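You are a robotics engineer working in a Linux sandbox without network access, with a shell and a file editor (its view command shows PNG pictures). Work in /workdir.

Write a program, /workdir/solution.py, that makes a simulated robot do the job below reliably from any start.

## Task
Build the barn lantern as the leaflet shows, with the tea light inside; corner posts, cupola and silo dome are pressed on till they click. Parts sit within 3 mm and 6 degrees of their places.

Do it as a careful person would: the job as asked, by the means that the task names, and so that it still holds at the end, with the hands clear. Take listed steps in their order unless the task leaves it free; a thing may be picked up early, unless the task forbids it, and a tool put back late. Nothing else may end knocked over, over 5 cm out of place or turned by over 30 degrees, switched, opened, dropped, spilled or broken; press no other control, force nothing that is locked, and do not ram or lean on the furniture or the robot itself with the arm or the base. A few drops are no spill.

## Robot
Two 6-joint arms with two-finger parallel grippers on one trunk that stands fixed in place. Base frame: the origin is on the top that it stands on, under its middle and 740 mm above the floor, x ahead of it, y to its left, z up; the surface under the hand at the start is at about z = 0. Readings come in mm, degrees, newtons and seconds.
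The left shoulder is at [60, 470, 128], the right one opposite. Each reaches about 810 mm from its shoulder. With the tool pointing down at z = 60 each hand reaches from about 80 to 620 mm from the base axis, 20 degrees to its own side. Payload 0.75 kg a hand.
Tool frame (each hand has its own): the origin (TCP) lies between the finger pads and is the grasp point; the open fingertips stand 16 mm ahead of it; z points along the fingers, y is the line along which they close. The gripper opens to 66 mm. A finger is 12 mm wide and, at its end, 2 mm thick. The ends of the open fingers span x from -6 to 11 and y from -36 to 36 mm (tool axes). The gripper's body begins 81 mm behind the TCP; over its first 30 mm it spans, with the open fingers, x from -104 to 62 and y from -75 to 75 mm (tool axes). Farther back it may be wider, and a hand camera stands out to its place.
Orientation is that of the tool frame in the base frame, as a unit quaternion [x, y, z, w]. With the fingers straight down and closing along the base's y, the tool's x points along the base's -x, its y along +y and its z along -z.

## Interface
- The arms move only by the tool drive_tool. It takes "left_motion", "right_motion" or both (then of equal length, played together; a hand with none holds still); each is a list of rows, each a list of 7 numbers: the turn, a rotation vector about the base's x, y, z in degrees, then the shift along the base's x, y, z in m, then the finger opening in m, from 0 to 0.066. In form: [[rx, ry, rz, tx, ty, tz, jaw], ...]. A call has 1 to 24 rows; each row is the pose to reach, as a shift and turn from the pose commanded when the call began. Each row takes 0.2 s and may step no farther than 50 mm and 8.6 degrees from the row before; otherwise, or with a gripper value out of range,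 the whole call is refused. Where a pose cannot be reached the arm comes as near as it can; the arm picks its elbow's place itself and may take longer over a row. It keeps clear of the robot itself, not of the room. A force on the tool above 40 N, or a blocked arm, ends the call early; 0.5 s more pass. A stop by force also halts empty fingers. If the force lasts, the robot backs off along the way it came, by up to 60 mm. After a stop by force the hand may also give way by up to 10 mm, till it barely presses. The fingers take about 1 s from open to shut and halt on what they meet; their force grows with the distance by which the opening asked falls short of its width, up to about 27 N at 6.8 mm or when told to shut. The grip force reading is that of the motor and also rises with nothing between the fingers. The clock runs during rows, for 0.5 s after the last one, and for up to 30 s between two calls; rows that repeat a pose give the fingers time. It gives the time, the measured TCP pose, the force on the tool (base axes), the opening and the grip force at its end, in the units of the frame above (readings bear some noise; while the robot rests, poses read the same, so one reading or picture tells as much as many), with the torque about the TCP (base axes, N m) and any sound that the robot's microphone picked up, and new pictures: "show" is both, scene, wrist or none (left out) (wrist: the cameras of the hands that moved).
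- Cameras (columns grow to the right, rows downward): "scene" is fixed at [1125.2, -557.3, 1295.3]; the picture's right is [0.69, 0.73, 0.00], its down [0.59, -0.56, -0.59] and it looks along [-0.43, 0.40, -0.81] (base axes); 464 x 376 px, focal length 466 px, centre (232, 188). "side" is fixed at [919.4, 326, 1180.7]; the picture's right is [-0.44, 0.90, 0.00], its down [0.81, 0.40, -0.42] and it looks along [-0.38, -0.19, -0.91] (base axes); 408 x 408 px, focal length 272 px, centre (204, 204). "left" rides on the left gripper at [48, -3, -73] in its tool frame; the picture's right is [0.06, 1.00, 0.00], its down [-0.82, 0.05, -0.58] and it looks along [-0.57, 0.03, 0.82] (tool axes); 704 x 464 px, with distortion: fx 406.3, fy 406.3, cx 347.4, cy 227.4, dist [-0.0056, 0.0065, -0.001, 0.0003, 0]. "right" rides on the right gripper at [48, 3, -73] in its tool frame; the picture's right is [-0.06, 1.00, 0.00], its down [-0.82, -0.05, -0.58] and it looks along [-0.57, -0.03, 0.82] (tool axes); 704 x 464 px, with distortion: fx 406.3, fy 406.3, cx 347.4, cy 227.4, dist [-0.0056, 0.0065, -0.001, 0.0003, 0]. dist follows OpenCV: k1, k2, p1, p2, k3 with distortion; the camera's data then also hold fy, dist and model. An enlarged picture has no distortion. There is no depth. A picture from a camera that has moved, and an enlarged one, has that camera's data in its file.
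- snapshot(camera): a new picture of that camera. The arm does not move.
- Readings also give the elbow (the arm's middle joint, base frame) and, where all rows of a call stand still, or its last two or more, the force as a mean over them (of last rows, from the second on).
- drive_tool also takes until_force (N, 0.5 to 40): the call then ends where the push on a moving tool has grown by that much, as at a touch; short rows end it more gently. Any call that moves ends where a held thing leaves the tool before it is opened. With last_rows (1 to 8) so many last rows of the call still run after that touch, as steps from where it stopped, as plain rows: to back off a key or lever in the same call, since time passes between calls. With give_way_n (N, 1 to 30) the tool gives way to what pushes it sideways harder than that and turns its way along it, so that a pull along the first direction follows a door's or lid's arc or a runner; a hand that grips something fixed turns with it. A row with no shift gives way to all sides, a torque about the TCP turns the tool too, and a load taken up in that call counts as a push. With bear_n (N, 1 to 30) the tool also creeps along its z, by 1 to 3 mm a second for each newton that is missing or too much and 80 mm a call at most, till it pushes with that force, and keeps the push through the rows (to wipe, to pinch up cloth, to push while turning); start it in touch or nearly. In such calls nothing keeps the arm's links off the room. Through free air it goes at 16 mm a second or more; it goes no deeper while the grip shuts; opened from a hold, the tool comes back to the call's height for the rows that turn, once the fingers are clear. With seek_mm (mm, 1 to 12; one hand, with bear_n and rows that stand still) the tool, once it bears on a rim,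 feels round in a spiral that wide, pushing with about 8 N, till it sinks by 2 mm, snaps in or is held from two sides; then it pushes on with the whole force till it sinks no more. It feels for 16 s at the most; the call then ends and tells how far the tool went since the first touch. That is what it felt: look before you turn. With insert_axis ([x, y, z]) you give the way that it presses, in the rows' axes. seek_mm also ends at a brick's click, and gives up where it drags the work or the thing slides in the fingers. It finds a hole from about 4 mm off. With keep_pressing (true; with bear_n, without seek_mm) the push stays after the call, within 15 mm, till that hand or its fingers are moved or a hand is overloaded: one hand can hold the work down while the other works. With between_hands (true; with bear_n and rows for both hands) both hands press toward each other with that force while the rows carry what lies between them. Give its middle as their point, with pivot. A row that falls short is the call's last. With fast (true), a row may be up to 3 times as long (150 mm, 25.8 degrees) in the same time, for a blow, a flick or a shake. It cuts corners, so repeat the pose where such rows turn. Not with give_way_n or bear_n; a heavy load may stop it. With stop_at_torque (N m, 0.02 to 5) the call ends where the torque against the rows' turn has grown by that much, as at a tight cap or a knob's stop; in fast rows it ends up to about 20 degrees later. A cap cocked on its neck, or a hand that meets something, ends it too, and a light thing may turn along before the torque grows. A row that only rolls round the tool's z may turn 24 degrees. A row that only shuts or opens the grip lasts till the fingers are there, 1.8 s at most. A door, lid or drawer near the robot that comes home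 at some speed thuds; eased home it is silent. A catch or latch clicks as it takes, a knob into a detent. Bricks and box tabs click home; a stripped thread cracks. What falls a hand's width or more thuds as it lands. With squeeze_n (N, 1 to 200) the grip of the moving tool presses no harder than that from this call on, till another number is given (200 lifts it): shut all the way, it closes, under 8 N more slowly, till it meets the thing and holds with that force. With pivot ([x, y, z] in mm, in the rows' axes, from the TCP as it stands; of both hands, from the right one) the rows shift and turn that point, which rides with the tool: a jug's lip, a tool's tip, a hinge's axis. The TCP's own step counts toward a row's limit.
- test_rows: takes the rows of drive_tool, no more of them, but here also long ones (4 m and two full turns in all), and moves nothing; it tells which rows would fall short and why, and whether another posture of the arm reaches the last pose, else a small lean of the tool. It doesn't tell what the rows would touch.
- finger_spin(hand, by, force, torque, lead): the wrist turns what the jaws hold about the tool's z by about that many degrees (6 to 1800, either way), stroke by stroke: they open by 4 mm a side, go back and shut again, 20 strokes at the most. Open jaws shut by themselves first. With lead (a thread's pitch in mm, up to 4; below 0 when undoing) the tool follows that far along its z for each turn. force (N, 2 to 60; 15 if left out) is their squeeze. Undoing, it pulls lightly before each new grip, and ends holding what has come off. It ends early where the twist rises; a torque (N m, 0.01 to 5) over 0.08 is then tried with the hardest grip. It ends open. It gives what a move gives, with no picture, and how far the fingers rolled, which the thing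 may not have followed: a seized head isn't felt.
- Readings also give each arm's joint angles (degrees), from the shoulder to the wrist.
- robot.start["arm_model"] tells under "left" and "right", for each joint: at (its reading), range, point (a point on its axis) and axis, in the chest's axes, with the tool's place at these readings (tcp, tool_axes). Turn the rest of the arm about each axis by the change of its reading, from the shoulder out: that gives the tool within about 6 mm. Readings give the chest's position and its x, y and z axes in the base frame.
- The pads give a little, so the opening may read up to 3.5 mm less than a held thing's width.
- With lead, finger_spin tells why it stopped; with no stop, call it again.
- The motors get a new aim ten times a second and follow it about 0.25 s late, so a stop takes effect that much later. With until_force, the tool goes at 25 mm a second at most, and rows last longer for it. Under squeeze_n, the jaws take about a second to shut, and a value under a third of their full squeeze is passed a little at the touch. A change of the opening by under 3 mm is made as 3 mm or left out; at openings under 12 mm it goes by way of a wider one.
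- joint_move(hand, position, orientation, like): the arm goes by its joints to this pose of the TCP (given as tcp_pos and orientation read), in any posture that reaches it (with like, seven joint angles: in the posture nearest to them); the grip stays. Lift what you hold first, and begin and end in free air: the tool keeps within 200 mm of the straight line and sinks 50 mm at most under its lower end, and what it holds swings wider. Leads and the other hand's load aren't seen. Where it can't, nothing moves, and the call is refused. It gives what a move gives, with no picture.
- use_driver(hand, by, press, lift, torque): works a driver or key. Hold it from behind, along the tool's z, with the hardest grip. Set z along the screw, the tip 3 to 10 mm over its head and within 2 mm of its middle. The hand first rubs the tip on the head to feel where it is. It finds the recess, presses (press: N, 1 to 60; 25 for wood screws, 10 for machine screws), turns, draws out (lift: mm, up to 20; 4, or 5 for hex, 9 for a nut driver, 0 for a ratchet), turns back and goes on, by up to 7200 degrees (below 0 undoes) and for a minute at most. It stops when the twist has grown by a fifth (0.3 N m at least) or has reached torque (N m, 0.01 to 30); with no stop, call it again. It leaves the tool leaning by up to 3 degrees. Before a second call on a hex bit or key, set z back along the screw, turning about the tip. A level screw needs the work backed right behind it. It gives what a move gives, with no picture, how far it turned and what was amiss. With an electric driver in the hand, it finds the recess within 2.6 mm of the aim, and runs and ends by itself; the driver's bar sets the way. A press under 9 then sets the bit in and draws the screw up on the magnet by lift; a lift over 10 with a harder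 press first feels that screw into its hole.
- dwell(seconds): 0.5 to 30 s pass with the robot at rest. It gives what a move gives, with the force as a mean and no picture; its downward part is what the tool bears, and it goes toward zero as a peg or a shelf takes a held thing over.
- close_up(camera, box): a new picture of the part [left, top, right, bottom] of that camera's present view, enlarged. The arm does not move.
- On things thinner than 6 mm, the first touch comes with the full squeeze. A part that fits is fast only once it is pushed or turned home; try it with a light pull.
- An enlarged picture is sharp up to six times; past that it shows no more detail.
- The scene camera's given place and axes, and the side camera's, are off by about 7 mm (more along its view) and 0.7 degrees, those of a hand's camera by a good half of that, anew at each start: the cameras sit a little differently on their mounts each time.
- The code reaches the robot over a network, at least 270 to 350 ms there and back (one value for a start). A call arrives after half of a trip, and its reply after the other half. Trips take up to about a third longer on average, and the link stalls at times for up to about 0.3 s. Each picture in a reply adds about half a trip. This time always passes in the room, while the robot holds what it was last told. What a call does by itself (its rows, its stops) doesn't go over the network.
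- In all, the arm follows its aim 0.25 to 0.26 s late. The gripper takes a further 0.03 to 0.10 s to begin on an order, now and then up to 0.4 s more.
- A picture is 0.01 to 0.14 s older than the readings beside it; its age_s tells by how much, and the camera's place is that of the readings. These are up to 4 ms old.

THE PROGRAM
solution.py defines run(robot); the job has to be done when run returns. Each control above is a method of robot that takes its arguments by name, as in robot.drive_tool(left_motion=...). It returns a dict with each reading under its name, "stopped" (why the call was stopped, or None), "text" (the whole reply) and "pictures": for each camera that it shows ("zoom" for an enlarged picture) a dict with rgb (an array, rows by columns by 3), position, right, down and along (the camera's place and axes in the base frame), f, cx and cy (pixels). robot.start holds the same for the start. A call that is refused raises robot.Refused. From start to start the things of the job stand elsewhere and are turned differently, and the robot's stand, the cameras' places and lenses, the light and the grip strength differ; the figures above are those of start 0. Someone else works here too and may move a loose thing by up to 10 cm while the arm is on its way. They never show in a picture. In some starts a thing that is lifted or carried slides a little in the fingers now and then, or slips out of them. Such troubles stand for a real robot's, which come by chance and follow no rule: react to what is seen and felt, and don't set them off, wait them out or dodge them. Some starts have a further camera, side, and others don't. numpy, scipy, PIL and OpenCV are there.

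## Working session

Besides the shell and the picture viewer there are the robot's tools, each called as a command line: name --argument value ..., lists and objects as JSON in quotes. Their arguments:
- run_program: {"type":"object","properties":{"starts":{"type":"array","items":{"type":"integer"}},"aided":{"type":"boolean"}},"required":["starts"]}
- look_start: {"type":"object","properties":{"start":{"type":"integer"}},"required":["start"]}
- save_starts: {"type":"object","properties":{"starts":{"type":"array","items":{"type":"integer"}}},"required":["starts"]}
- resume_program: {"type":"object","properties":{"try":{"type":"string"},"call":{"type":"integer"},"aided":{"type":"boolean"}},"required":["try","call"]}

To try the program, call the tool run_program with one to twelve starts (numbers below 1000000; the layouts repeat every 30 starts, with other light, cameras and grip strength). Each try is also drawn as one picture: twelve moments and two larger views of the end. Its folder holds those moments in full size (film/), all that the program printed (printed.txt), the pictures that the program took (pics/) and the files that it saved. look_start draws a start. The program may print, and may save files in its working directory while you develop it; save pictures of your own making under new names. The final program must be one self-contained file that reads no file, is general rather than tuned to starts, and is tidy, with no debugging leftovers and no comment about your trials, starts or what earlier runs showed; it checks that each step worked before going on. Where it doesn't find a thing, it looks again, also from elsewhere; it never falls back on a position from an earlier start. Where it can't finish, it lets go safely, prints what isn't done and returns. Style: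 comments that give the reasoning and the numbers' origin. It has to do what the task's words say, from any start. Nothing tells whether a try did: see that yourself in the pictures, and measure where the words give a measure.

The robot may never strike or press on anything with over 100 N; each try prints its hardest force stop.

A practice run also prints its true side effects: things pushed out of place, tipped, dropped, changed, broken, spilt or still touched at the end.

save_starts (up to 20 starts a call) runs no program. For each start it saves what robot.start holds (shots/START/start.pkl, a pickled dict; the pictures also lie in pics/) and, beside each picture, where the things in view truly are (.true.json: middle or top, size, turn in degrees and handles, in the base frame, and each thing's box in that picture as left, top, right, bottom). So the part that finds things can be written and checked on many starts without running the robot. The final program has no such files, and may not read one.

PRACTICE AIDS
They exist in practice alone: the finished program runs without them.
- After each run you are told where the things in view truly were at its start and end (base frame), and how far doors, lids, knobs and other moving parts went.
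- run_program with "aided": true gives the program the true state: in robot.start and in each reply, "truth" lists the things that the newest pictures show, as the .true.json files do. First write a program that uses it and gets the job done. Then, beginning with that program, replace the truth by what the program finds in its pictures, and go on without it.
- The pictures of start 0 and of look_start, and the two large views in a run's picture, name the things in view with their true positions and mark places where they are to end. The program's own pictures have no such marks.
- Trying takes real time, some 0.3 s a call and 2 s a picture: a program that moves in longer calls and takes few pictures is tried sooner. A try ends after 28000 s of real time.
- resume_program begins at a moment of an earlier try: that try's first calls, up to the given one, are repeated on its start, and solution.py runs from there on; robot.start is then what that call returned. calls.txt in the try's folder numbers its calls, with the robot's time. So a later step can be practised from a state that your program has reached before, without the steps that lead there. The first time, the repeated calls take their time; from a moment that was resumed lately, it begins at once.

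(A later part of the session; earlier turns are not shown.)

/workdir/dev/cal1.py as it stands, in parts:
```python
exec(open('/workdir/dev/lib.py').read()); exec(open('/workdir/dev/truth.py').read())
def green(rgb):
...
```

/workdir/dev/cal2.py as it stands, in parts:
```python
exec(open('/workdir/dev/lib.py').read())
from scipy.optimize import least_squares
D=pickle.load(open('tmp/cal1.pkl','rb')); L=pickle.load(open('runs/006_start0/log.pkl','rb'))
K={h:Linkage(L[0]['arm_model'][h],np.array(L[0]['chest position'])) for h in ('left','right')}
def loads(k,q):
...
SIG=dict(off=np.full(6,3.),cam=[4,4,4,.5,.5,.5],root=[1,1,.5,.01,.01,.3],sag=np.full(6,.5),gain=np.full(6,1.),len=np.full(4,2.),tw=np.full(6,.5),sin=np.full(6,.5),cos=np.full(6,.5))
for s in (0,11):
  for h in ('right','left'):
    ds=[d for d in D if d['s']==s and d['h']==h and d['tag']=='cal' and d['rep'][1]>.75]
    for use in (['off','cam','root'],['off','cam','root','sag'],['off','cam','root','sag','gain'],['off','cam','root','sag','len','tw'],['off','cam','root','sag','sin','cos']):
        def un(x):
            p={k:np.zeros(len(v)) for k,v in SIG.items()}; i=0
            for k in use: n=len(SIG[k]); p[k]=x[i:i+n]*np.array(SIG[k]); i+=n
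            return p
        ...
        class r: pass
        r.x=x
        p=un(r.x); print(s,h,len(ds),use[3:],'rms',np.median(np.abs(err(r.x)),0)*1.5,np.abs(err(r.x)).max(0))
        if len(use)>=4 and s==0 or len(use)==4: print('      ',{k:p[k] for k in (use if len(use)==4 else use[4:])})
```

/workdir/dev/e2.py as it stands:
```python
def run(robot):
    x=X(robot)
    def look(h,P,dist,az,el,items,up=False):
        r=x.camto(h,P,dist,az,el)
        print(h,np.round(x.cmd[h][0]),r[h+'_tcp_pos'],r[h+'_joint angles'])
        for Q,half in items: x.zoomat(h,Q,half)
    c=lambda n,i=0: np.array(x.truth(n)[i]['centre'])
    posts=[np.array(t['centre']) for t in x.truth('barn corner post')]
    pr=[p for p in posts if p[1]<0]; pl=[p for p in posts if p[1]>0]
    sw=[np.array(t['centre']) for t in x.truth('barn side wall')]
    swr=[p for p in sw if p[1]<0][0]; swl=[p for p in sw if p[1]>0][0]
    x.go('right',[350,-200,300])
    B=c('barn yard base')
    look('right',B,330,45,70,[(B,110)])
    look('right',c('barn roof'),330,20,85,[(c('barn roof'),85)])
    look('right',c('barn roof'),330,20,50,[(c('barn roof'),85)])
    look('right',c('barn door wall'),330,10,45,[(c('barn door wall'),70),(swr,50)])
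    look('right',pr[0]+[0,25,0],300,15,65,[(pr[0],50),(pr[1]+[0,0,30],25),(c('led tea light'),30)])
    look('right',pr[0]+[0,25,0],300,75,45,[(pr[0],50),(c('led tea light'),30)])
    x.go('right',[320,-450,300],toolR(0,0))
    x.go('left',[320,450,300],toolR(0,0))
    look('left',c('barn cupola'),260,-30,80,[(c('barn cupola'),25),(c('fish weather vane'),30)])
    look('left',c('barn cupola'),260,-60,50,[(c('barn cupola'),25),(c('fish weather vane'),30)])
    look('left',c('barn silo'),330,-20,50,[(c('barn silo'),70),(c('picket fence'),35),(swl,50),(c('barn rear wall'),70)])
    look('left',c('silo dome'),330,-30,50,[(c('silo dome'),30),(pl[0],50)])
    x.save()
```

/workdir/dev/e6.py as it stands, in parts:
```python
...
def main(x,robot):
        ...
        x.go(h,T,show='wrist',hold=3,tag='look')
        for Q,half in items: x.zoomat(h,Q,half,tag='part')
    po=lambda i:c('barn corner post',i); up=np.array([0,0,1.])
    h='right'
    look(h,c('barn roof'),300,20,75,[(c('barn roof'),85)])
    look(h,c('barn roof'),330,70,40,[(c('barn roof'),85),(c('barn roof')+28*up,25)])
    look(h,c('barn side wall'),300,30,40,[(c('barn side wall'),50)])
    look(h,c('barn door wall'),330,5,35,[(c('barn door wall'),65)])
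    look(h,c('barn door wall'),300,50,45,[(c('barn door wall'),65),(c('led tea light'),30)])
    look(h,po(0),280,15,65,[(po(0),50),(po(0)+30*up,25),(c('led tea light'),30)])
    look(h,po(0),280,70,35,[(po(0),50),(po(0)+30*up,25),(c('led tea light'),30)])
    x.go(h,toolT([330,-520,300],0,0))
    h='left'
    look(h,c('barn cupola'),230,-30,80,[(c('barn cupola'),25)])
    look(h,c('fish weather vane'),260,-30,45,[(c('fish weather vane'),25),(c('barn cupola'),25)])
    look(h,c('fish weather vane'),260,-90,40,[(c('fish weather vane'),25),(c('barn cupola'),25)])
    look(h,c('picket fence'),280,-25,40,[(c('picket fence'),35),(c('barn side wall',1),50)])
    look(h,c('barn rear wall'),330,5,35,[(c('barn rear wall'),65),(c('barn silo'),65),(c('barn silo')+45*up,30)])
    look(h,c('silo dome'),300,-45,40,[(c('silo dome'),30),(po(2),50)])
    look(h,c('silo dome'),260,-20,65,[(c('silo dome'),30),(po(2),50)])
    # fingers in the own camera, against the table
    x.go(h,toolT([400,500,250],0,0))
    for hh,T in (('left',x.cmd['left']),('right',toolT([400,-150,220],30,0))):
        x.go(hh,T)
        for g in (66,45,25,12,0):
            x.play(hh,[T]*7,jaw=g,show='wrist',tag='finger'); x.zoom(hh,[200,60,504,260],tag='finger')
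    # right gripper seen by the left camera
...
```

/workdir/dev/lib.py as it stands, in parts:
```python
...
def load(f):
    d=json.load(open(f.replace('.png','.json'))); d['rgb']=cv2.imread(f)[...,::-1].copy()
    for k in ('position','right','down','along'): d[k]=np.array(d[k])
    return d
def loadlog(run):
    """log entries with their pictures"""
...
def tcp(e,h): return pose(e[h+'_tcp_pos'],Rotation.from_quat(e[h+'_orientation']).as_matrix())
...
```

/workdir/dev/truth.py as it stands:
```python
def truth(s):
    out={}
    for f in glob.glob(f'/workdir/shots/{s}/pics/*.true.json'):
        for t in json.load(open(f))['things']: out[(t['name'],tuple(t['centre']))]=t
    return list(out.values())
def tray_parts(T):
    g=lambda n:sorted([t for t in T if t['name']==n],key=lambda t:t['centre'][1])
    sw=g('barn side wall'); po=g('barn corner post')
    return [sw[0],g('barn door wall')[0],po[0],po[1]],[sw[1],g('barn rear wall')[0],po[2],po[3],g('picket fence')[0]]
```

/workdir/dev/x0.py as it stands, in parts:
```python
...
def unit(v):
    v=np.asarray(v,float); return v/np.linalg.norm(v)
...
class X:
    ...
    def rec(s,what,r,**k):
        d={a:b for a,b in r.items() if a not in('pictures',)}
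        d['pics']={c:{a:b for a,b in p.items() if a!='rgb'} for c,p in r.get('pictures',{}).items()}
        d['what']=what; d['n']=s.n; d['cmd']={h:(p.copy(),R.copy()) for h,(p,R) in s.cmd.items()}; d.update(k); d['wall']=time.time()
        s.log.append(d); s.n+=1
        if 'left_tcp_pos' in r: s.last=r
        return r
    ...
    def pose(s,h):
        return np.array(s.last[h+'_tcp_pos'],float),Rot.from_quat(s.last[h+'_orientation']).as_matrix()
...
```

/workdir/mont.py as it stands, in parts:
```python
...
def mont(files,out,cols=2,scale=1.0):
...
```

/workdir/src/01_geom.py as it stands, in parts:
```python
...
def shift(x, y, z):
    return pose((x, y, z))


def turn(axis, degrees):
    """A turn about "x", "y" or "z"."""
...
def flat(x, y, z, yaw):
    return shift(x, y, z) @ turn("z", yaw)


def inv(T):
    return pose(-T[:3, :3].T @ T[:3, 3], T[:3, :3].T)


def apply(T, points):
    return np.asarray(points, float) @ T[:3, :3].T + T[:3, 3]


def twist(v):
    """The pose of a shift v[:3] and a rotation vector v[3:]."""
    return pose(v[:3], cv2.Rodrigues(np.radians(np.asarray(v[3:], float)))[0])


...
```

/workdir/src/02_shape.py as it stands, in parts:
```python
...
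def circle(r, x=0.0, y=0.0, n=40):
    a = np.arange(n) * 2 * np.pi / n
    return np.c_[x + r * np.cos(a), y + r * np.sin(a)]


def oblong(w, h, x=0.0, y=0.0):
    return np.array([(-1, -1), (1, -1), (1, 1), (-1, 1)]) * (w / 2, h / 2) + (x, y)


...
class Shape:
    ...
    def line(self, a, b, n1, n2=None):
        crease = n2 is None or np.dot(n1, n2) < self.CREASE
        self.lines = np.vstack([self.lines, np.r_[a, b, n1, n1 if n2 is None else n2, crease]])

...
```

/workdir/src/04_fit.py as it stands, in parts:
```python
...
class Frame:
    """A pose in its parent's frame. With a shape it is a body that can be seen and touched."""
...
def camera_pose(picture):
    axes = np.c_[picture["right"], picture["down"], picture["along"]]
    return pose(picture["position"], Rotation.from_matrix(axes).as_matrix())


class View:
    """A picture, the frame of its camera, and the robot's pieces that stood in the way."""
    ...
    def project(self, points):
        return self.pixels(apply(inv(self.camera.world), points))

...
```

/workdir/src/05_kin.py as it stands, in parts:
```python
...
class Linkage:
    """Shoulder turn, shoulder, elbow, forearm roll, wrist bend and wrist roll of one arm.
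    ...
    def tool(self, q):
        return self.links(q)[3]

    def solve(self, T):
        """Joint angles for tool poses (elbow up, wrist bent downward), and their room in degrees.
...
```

View /workdir/tmp/a.png

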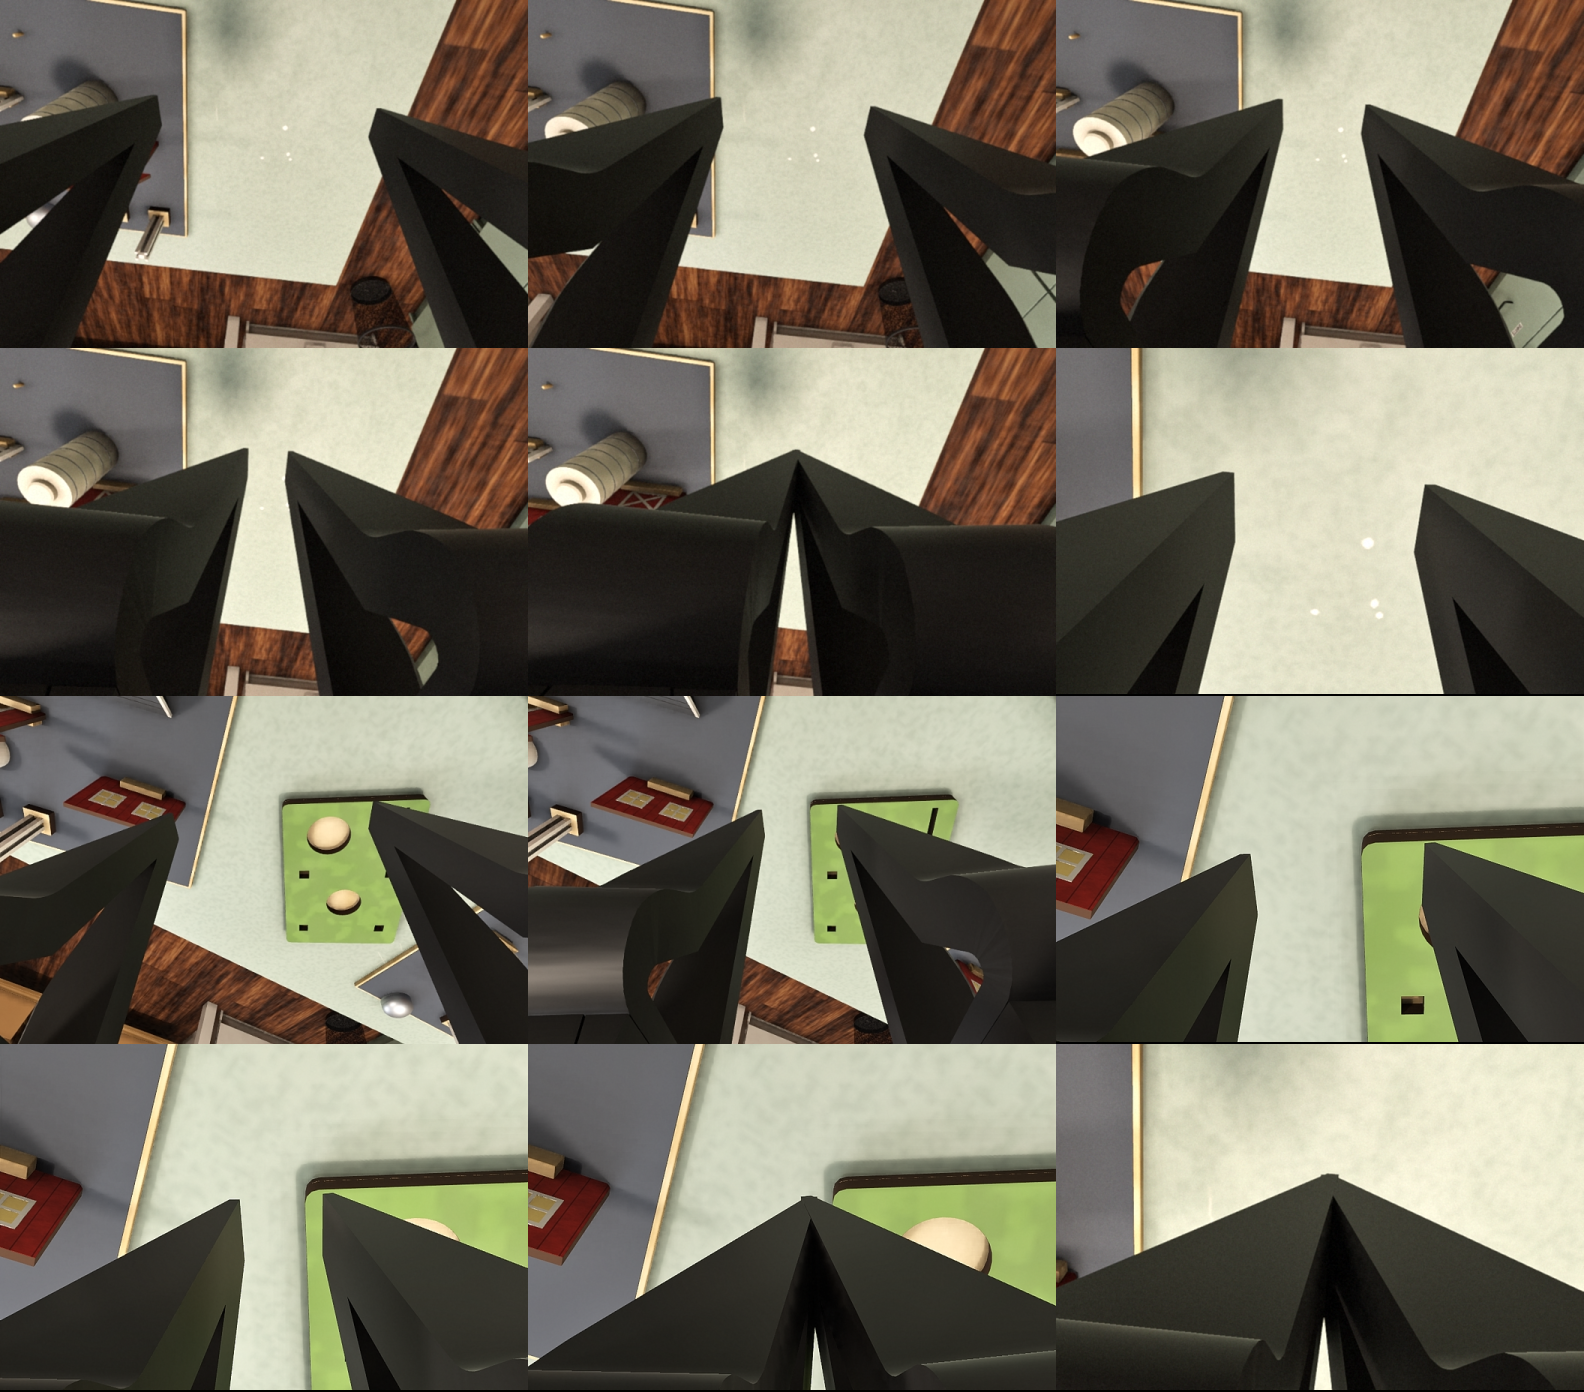

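View /workdir/tmp/b.png

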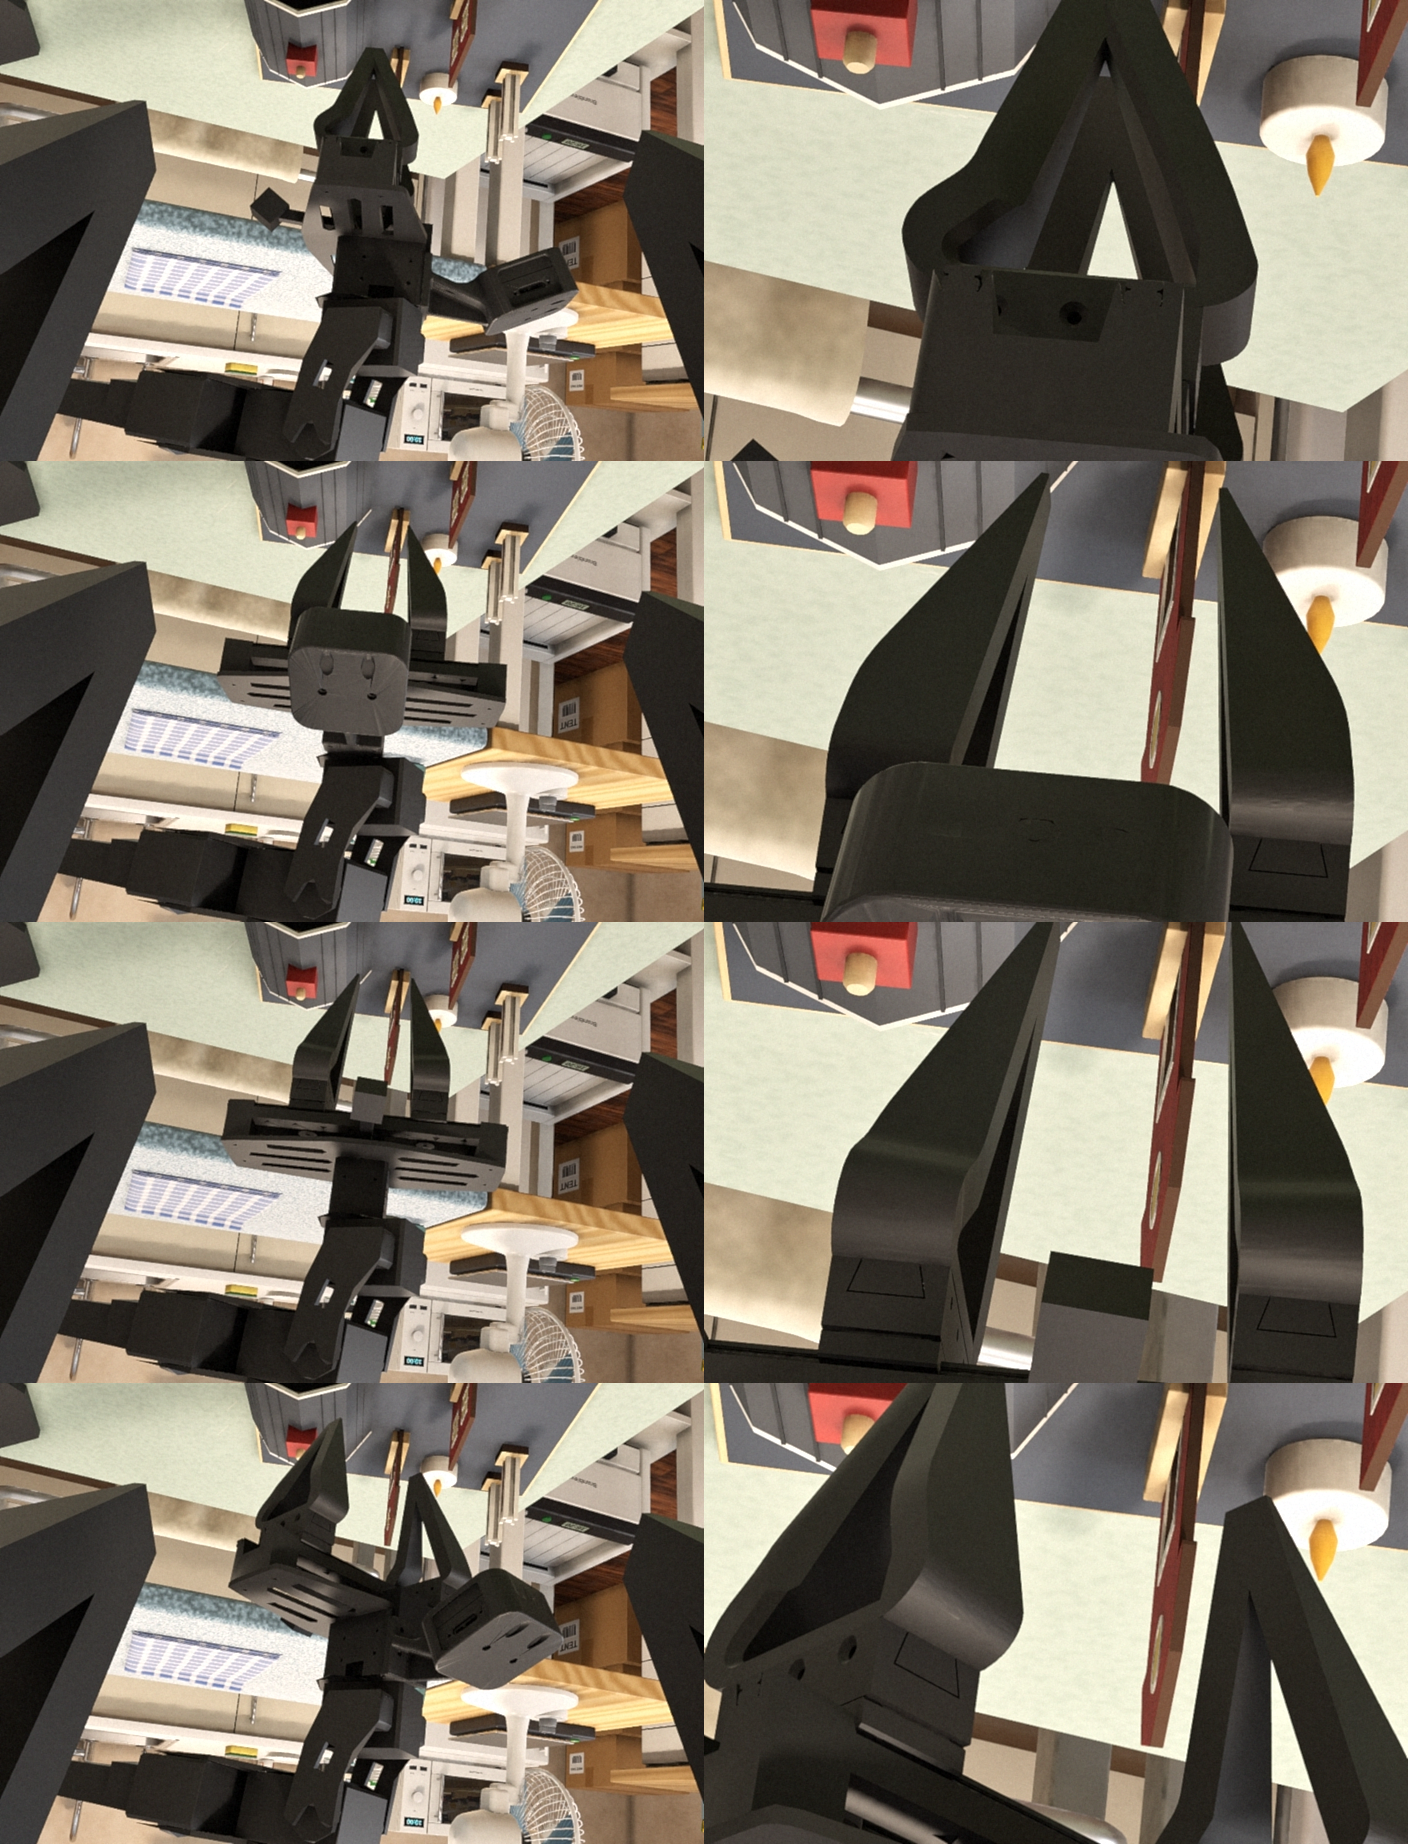

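```bash
cd /workdir; cat > dev/cal3.py <<'E'
# start-0 calibration (from tmp/cal1.pkl) -> data/cal0.pkl
src=open('/workdir/dev/cal2.py').read()
src=src.replace("for s in (0,11):","OUT={}\nfor s in (0,11):").replace("for use in (['off','cam','root'],","for use in [['off','cam','root']] or (['off','cam','root'],").replace("p=un(r.x);","p=un(r.x); OUT[s,h]=p;")
exec(src)
pickle.dump(OUT,open('/workdir/data/cal0.pkl','wb'))
for k,p in OUT.items(): print(k,p['off'],p['root'],p['cam'])
E
python3 dev/cal3.py; cp tmp/cal1.pkl data/
cat > dev/m1.py <<'E'
exec(open('/workdir/dev/lib.py').read())
CAL=pickle.load(open('/workdir/data/cal0.pkl','rb'))
def views_of(run,s=0):
    L=loadlog(run); K={h:Linkage(L[0]['arm_model'][h],np.array(L[0]['chest position'])) for h in ('left','right')}
    def truetool(e,h):
        k=K[h]; p=CAL[s,h]; q,_=k.solve(tcp(e,h)); return pose(k.shoulder)@twist(p['root'])@pose(-k.shoulder)@k.tool(q+p['off'])
    V={}; last=None
    for e in L:
        if 'left_tcp_pos' in e: last=e
        for c,p in e['pics'].items():
            h=e['cam'] if c=='zoom' else c
            if h not in K or 'file' not in p: continue
            pic=load(p['file']); tool=Frame(truetool(last,h)); cam=Frame(inv(tcp(last,h))@camera_pose(pic)@twist(CAL[s,h]['cam']),tool)
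            v=View(pic,cam); v.hand=h; v.e=last; v.tools={g:truetool(last,g) for g in K}; v.tag=e.get('tag'); V[int(os.path.basename(p['file'])[:3])]=v
    return L,V
def ortho(v,T,xr,yr,s,step=10,gain=1):
    xs=np.arange(xr[0],xr[1],1/s); ys=np.arange(yr[1],yr[0],-1/s); X,Y=np.meshgrid(xs,ys)
    uv=v.project(apply(T,np.stack([X,Y,0*X],-1))).astype('f')
    im=cv2.remap(v.rgb[...,::-1].copy(),uv,None,cv2.INTER_CUBIC); im=np.clip(255*(im/255.)**(1/gain),0,255).astype('u1'); o=im.copy()
    for x in np.arange(np.ceil(xr[0]/step)*step,xr[1],step):
        u=int(round((x-xr[0])*s)); cv2.line(o,(u,0),(u,o.shape[0]),(255,255,0),1)
        for a in (im,o): cv2.putText(a,'%g'%x,(u+1,10),0,.35,(0,255,255),1)
    for y in np.arange(np.ceil(yr[0]/step)*step,yr[1],step):
        w=int(round((yr[1]-y)*s)); cv2.line(o,(0,w),(o.shape[1],w),(255,255,0),1)
        for a in (im,o): cv2.putText(a,'%g'%y,(0,w-1),0,.35,(0,255,255),1)
    return cv2.addWeighted(im,.7,o,.3,0)
def ray(v,uv):
    T=v.camera.world; return T[:3,3],unit(T[:3,:3]@np.r_[(np.array(uv)-v.centre)/v.f,1])
def tri(*obs):
    A=0;b=0
    for v,uv in obs:
        o,d=ray(v,uv); M=np.eye(3)-np.outer(d,d); A=A+M; b=b+M@o
    return np.linalg.solve(A,b)
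E
cat > tmp/t.py <<'E'
exec(open('dev/m1.py').read())
L,V=views_of('data/m1')
def F(name,i=0):
    t=sorted([t for t in L[0]['truth'] if t['name']==name],key=lambda t:t['centre'][1])[i]; return flat(*t['centre'][:2],8,t['yaw'])
face=lambda T:T@turn('z',180)@turn('x',90)@shift(0,0,2)
a=ortho(V[19],face(F('barn door wall')),(-55,55),(-5,110),7,gain=1.5)
b=ortho(V[16],face(F('barn side wall')),(-55,55),(-5,110),7,gain=1.5)
c=ortho(V[50],face(F('barn rear wall')),(-55,55),(-5,110),7,gain=1.5)
d=ortho(V[46],face(F('picket fence')),(-35,35),(-10,63),11,gain=1.2)
mont([a,b,c,d],'tmp/a.png',2,1)
E
python3 tmp/t.py
```

```text
0 right 23 [] rms [0.13 0.24 0.23 0.09 0.13 0.05] [1.1  0.4  0.78 0.15 0.54 0.13]
0 left 23 [] rms [0.15 0.1  0.35 0.06 0.08 0.03] [0.54 0.33 2.   0.29 0.47 0.14]
11 right 23 [] rms [0.12 0.18 0.17 0.06 0.11 0.02] [0.85 0.45 0.77 0.16 0.26 0.09]
11 left 23 [] rms [0.48 0.34 0.48 0.13 0.13 0.09] [5.29 0.64 2.66 0.58 0.48 0.47]
(0, 'right') [ 1.56 -0.05  0.38 -4.25 -0.86 -2.11] [ 2.01  1.58  0.04 -0.   -0.    0.02] [-2.87 -0.98 -5.24 -0.12 -0.22 -0.18]
(0, 'left') [ 0.81 -0.09  0.05 -1.65  0.61  0.5 ] [ 0.1  -0.63 -0.18 -0.    0.    0.01] [-2.05  1.96  4.54  0.12 -0.14 -0.05]
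(11, 'right') [-0.28  0.16 -0.04 -0.78  1.35  3.14] [-0.32  3.78  0.09 -0.   -0.01 -0.  ] [-0.37 -0.46 10.72  0.19 -0.11  0.01]
(11, 'left') [-0.19  0.6  -0.48  1.2   3.18  0.51] [ 8.02 -0.93  0.88  0.   -0.   -0.  ] [-1.09  0.3   2.38 -0.09  0.27  0.21]
```

View /workdir/tmp/a.png

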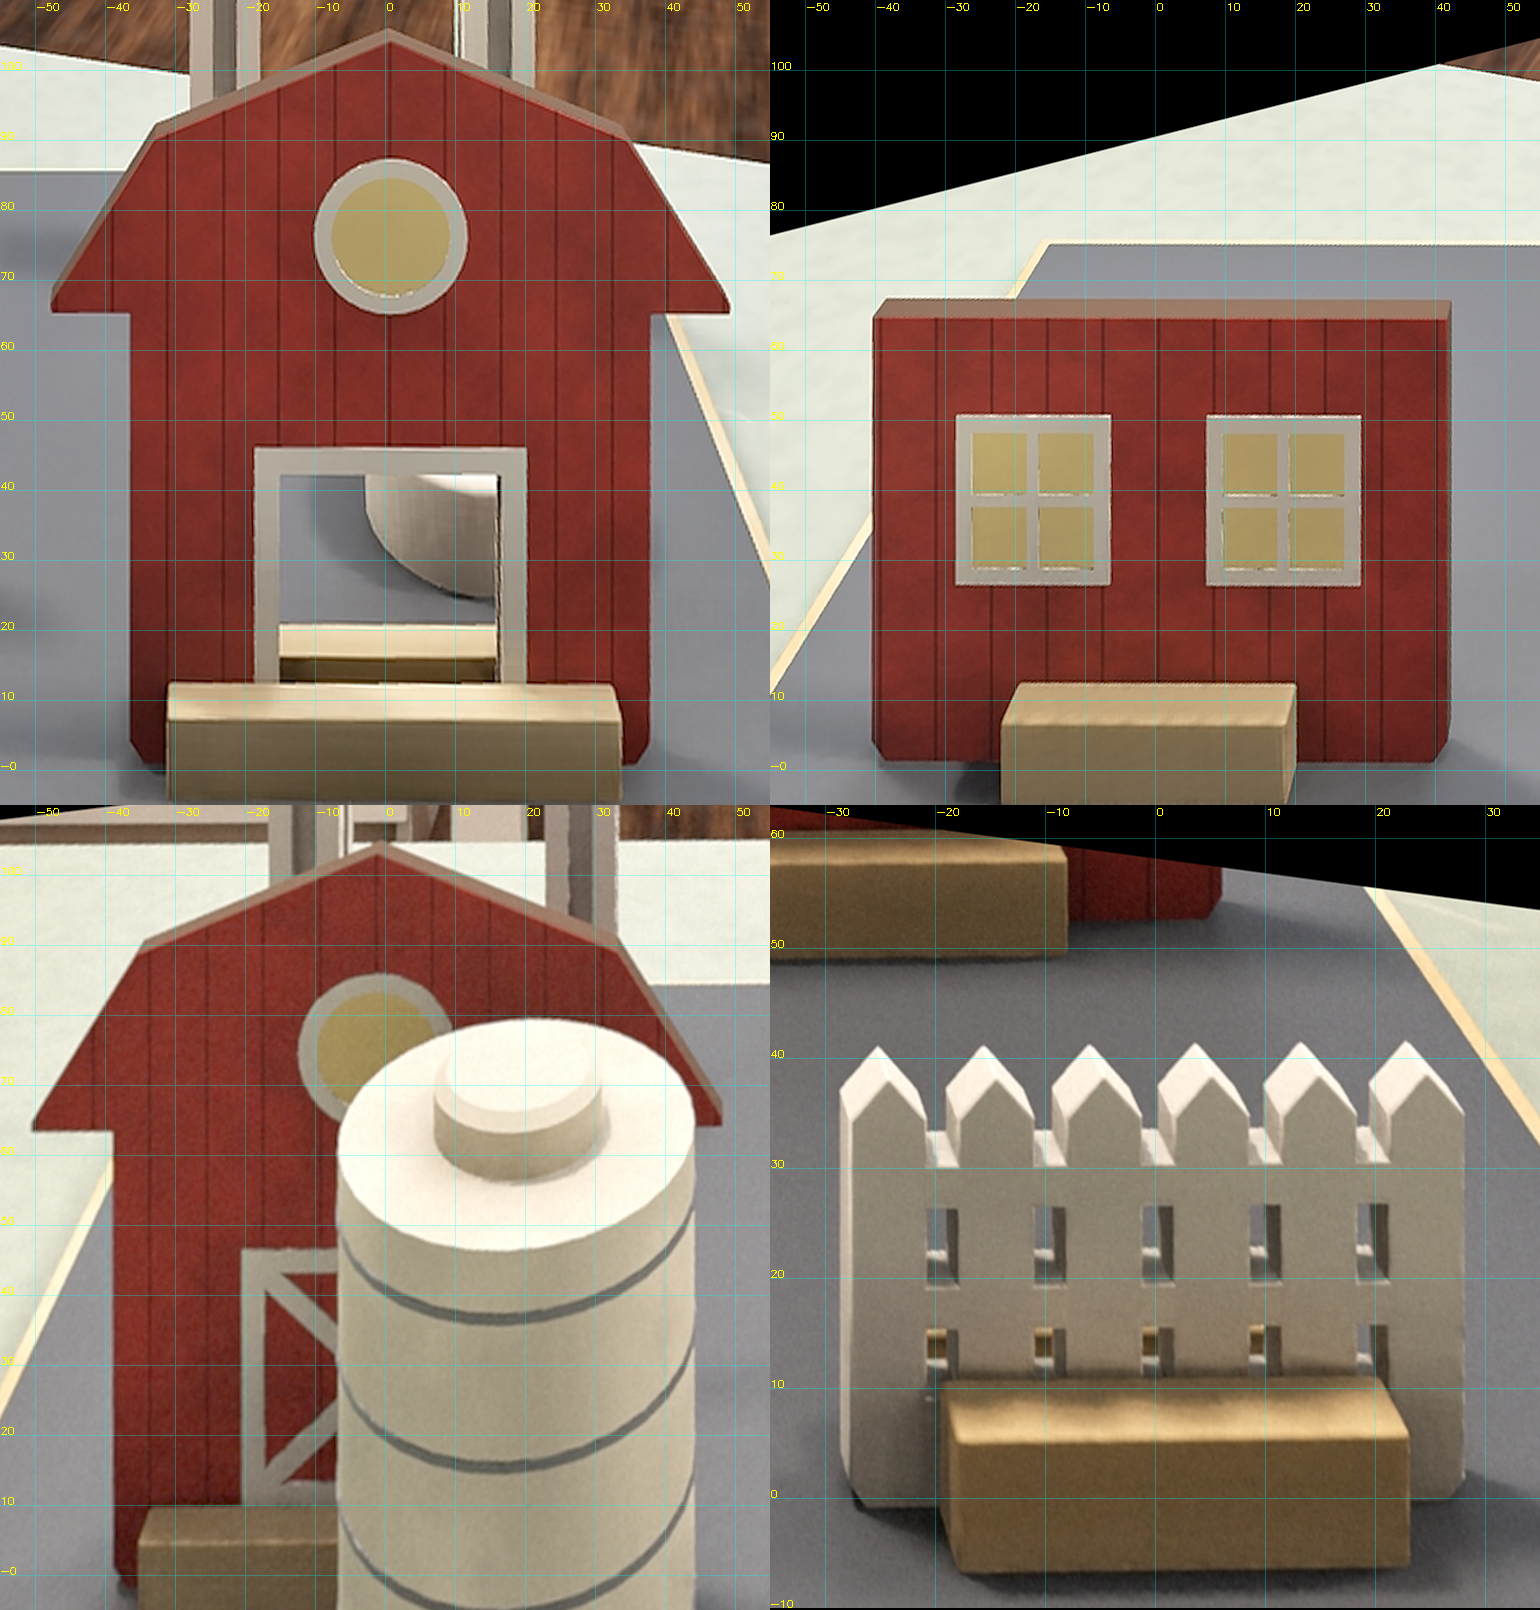

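```bash
cd /workdir; cat > tmp/t.py <<'E'
exec(open('dev/m1.py').read())
L,V=views_of('data/m1')
def F(name,i=0,z=8):
    t=sorted([t for t in L[0]['truth'] if t['name']==name],key=lambda t:t['centre'][1])[i]; return flat(*t['centre'][:2],z,t['yaw'])
R=F('barn roof')
a=ortho(V[13],R@turn('x',90)@shift(0,0,59),(-65,65),(-20,80),6,gain=1.5)
b=ortho(V[39],F('fish weather vane',z=0)@turn('z',180)@turn('x',90)@shift(0,0,2),(-26,26),(-5,35),15,5,gain=1.5)
P=F('barn corner post')
c=ortho(V[26],P@shift(0,0,73),(-13,13),(-10,10),30,2)
d=ortho(V[31],P@turn('z',-90)@turn('x',90)@shift(0,0,7),(-13,13),(58,78),30,2)
e=ortho(V[10],R@shift(0,0,60),(-26,26),(-20,20),15,5)
f=ortho(V[14],R@turn('x',90)@shift(0,0,12),(-26,26),(35,75),15,5)
mont([a,b,c,d,e,f],'tmp/a.png',2,1)
E
python3 tmp/t.py
```

```text
(no output)
```

View /workdir/tmp/a.png

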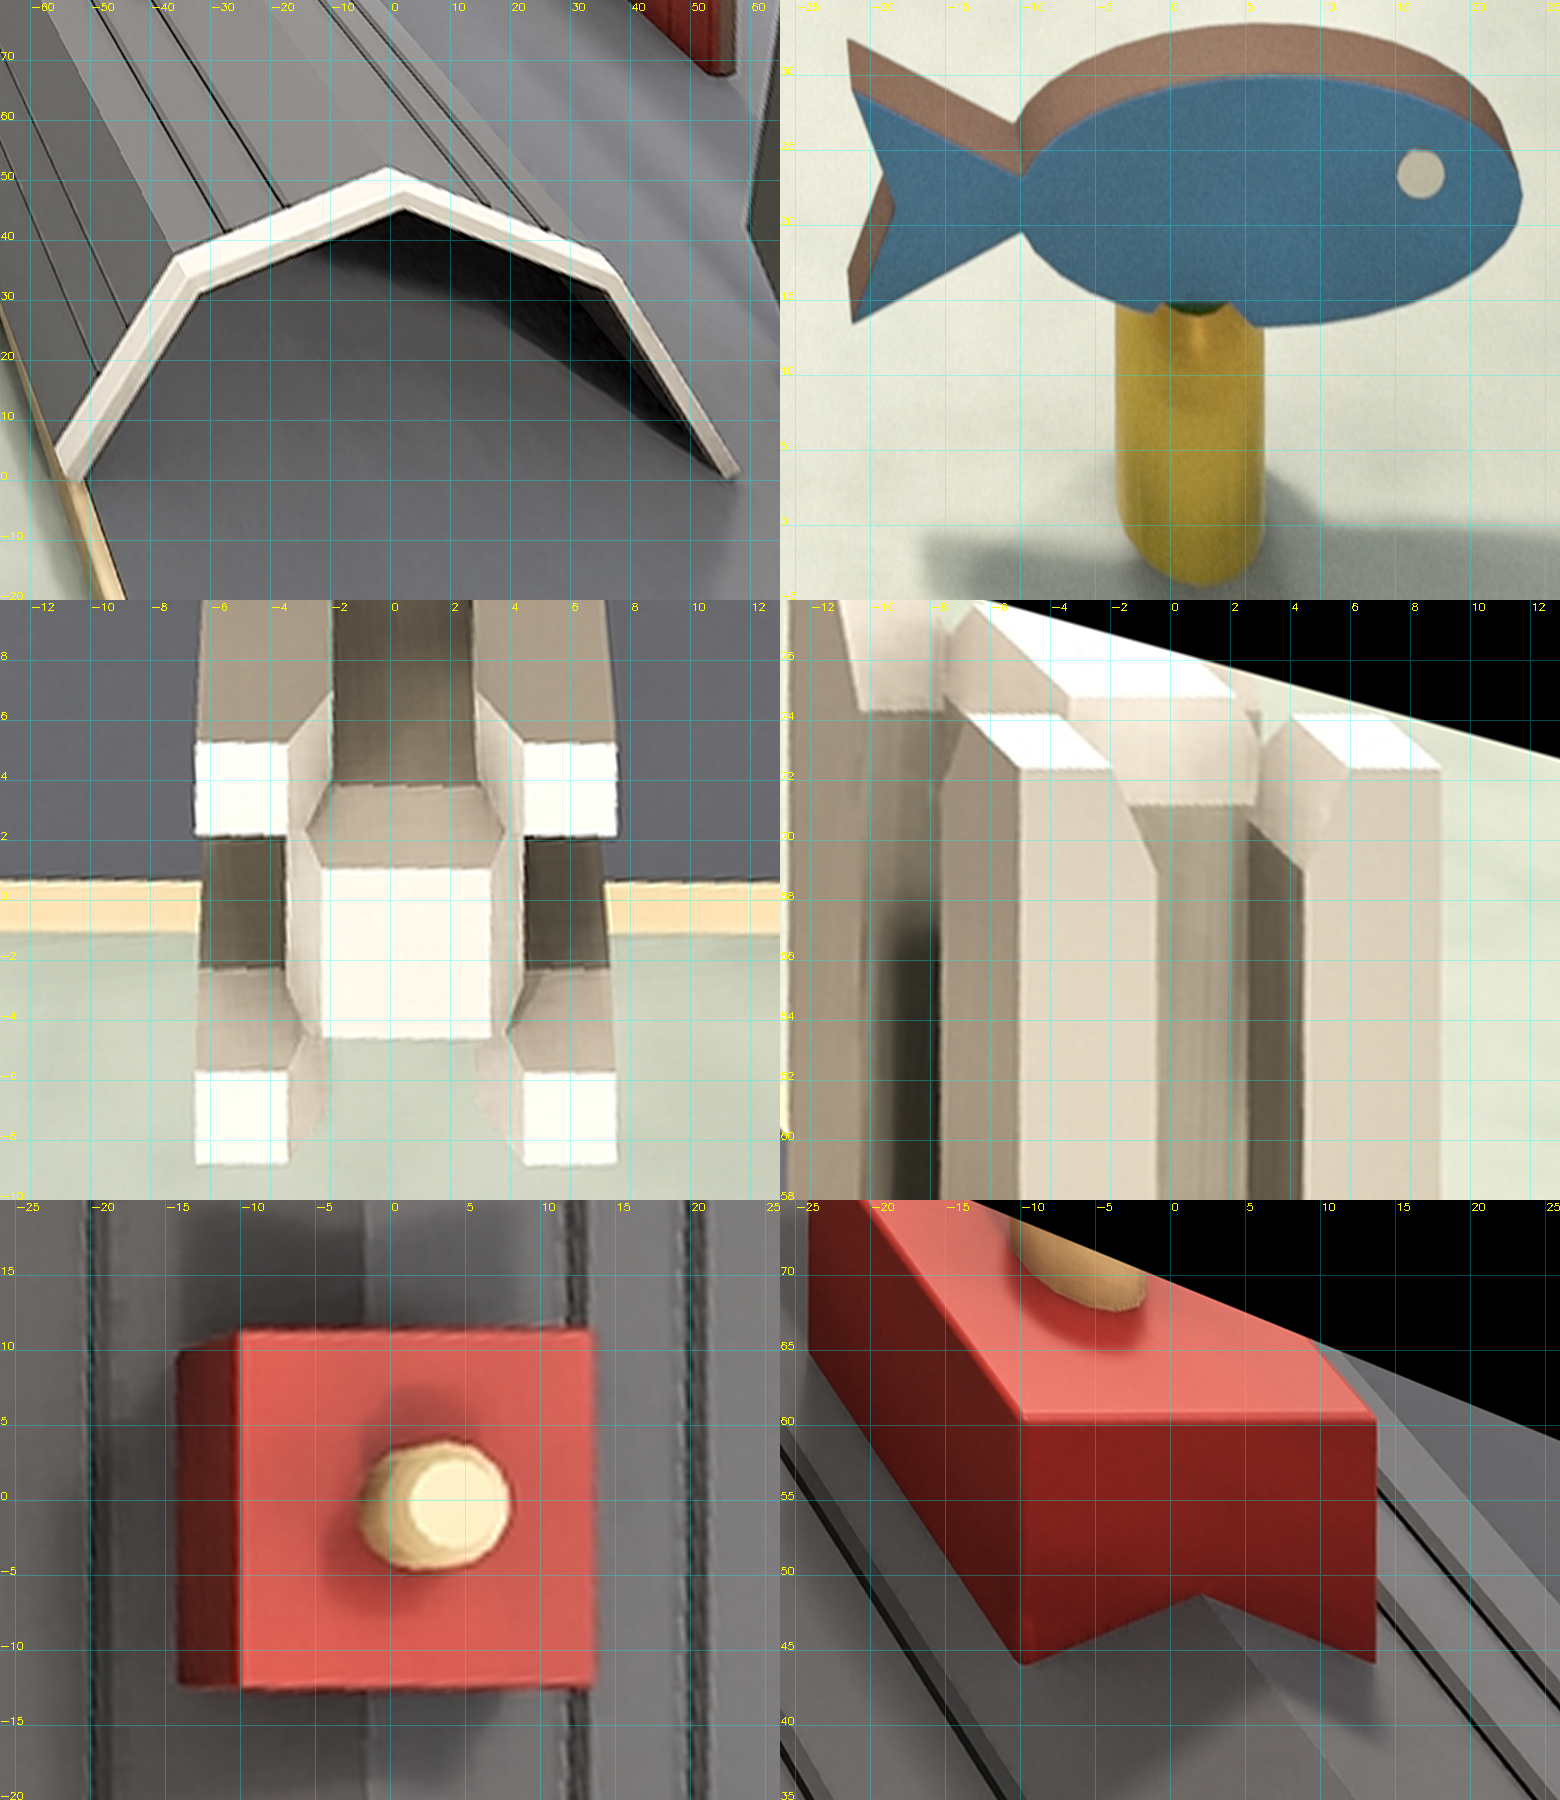

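```bash
cd /workdir; cat dev/e4.py; python3 - <<'E'
exec(open('dev/lib.py').read()); exec(open('dev/truth.py').read())
L=pickle.load(open('runs/007_start0/log.pkl','rb'))
e=L[20]; print({k:v for k,v in e.items() if k not in('cmd','pics','truth')})
print(L[0]['pics']['left'])
ims=[]
for s in range(20):
    T=truth(s); im=np.full((400,560,3),255,'u1'); P=lambda p:np.round(np.c_[280-np.array(p)[:,1]/2,400-np.array(p)[:,0]/2]).astype(int)
    for parts,sg in zip(tray_parts(T),(-1,1)):
        w=parts[0]; F=flat(*w['centre'][:2],0,w['yaw']-90)@shift(-35,sg*67,0)
        cv2.polylines(im,[P(apply(F,np.c_[oblong(290,258),np.zeros(4)]))],1,(128,128,128))
    for t in T:
        F=flat(*t['centre'][:2],0,t['yaw']); col={'barn yard base':(0,160,0),'barn roof':(0,0,0),'barn cupola':(255,0,255),'fish weather vane':(255,0,0),'silo dome':(200,200,0),'led tea light':(0,160,255)}.get(t['name'],(0,0,200))
        cv2.polylines(im,[P(apply(F,np.c_[oblong(*t['size'][:2]),np.zeros(4)]))],1,col)
        if t['name']=='barn yard base': cv2.circle(im,tuple(P(apply(F,[[-28,0,0]]))[0].tolist()),10,col)
    for sg in (-1,1): cv2.circle(im,tuple(P([[60,sg*470]])[0].tolist()),295,(220,220,220))
    cv2.putText(im,str(s),(5,20),0,.7,(0,0,0),2); ims.append(im)
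mont(ims,'tmp/a.png',4,.7)
print({t['name'] for s in range(20) for t in truth(s)})
E
```

```text
def run(robot):
    x=X(robot); rng=np.random.default_rng(1)
    for h in ('left','right'): x.line(h,shift(0,0,90)@x.cmd[h],step=30)
    def both(Ts,hold,tag):
        rows={}
        for h,T in Ts.items():
            C=x.cmd[h]; rows[h+'_motion']=[[*map(float,Rotation.from_matrix(T[:3,:3]@C[:3,:3].T).as_rotvec(degrees=True)),*map(float,(T[:3,3]-C[:3,3])/1000),0.03]]*hold; x.cmd[h]=T
        x.rec('go',robot.drive_tool(**rows),tag=tag)
    for k,(p,az,tilt,roll) in enumerate((([520,200,200],-30,15,0),([600,170,200],-70,40,0),([420,330,200],20,25,150))):
        q={}
        for h,sg in (('left',1),('right',-1)):
            T=toolT([p[0],sg*p[1],p[2]],sg*az,tilt,sg*roll)
            x.go(h,shift(0,0,30)@T)
            r=x.rec('jm',robot.joint_move(hand=h,position=T[:3,3].tolist(),orientation=Rotation.from_matrix(T[:3,:3]).as_quat().tolist()),hand=h)
            x.cmd[h]=T; q[h]=x.K[h].solve(T)[0]; print(h,q[h].round(1),(x.K[h].solve(x.pose(h))[0]-q[h]).round(2))
        if k==0: print(r['text'])
        q0={h:v.copy() for h,v in q.items()}; d=np.ones(6)
        for i in range(60):
            size=(0.3,0.12,0.6)[i//20]
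            off=q['left']-q0['left']
            d=np.where(off>2,-1,np.where(off<-2,1,d))
            st=d*size*rng.uniform(.7,1.3,6)
            for h in q: q[h]=q[h]+st
            both({h:x.K[h].tool(q[h]) for h in q},1 if k!=1 else 3,('id',k,i))
    x.save()
{'stopped': None, 'text': "clock: 30.5\nleft_tcp_pos: [522.9, 209.1, 171.5]\nleft_orientation: [0.253, 0.963, -0.019, 0.096]\nleft_contact_force: [1.3, 0.1, -4.7]\nleft_moment: [0.07, -0.06, -0.01]\nleft_finger_gap: 30.0\nleft_grasp_force: 0.0\nleft_joint angles: [29.7, 27.8, 0.0, 61.9, -0.8, 79.2, 0.4]\nleft_elbow: [227.1, 374.9, 366.0]\nright_tcp_pos: [513.7, -194.0, 169.8]\nright_orientation: [-0.264, 0.96, 0.031, 0.092]\nright_contact_force: [2.0, 1.7, -4.9]\nright_moment: [0.01, 0.12, 0.03]\nright_finger_gap: 30.0\nright_grasp_force: 0.0\nright_joint angles: [31.1, 27.9, 0.0, 62.0, 0.6, 79.1, 0.2]\nright_elbow: [225.0, -370.0, 365.0]\nleft joints allow a turn about the tool's z of: [170.0, -170.0]\nright joints allow a turn about the tool's z of: [170.0, -170.0]\nchest position: [-0.2, 0.1, 128.1]\nchest axes: [[1.0, 0.0, 0.0], [0.0, 1.0, 0.0], [0.0, 0.0, 1.0]]", 'clock': 30.5, 'left_tcp_pos': [522.9, 209.1, 171.5], 'left_orientation': [0.253, 0.963, -0.019, 0.096], 'left_contact_force': [1.3, 0.1, -4.7], 'left_moment': [0.07, -0.06, -0.01], 'left_finger_gap': 30.0, 'left_grasp_force': 0.0, 'left_joint angles': [29.7, 27.8, 0.0, 61.9, -0.8, 79.2, 0.4], 'left_elbow': [227.1, 374.9, 366.0], 'right_tcp_pos': [513.7, -194.0, 169.8], 'right_orientation': [-0.264, 0.96, 0.031, 0.092], 'right_contact_force': [2.0, 1.7, -4.9], 'right_moment': [0.01, 0.12, 0.03], 'right_finger_gap': 30.0, 'right_grasp_force': 0.0, 'right_joint angles': [31.1, 27.9, 0.0, 62.0, 0.6, 79.1, 0.2], 'right_elbow': [225.0, -370.0, 365.0], "left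 joints allow a turn about the tool's z of": [170.0, -170.0], "right joints allow a turn about the tool's z of": [170.0, -170.0], 'chest position': [-0.2, 0.1, 128.1], 'chest axes': [[1.0, 0.0, 0.0], [0.0, 1.0, 0.0], [0.0, 0.0, 1.0]], 'what': 'go', 'n': 20, 'tag': ('id', 0, 12), 'wall': 1798993645.283785}
{'position': array([279.9, 715.9, 309.5]), 'right': array([-0.06,  1.  , -0.02]), 'down': array([0.83, 0.06, 0.56]), 'along': array([ 0.56,  0.02, -0.83]), 'f': 406.3, 'cx': 347.4, 'cy': 227.4, 'fy': 406.3, 'dist': array([-0.01,  0.01, -0.  ,  0.  ,  0.  ]), 'model': 'radial', 'age_s': 0.03}
{'barn roof', 'barn door wall', 'picket fence', 'barn corner post', 'silo dome', 'barn side wall', 'barn silo', 'barn lantern leaflet', 'barn cupola', 'fish weather vane', 'led tea light', 'barn yard base', 'barn rear wall'}
```

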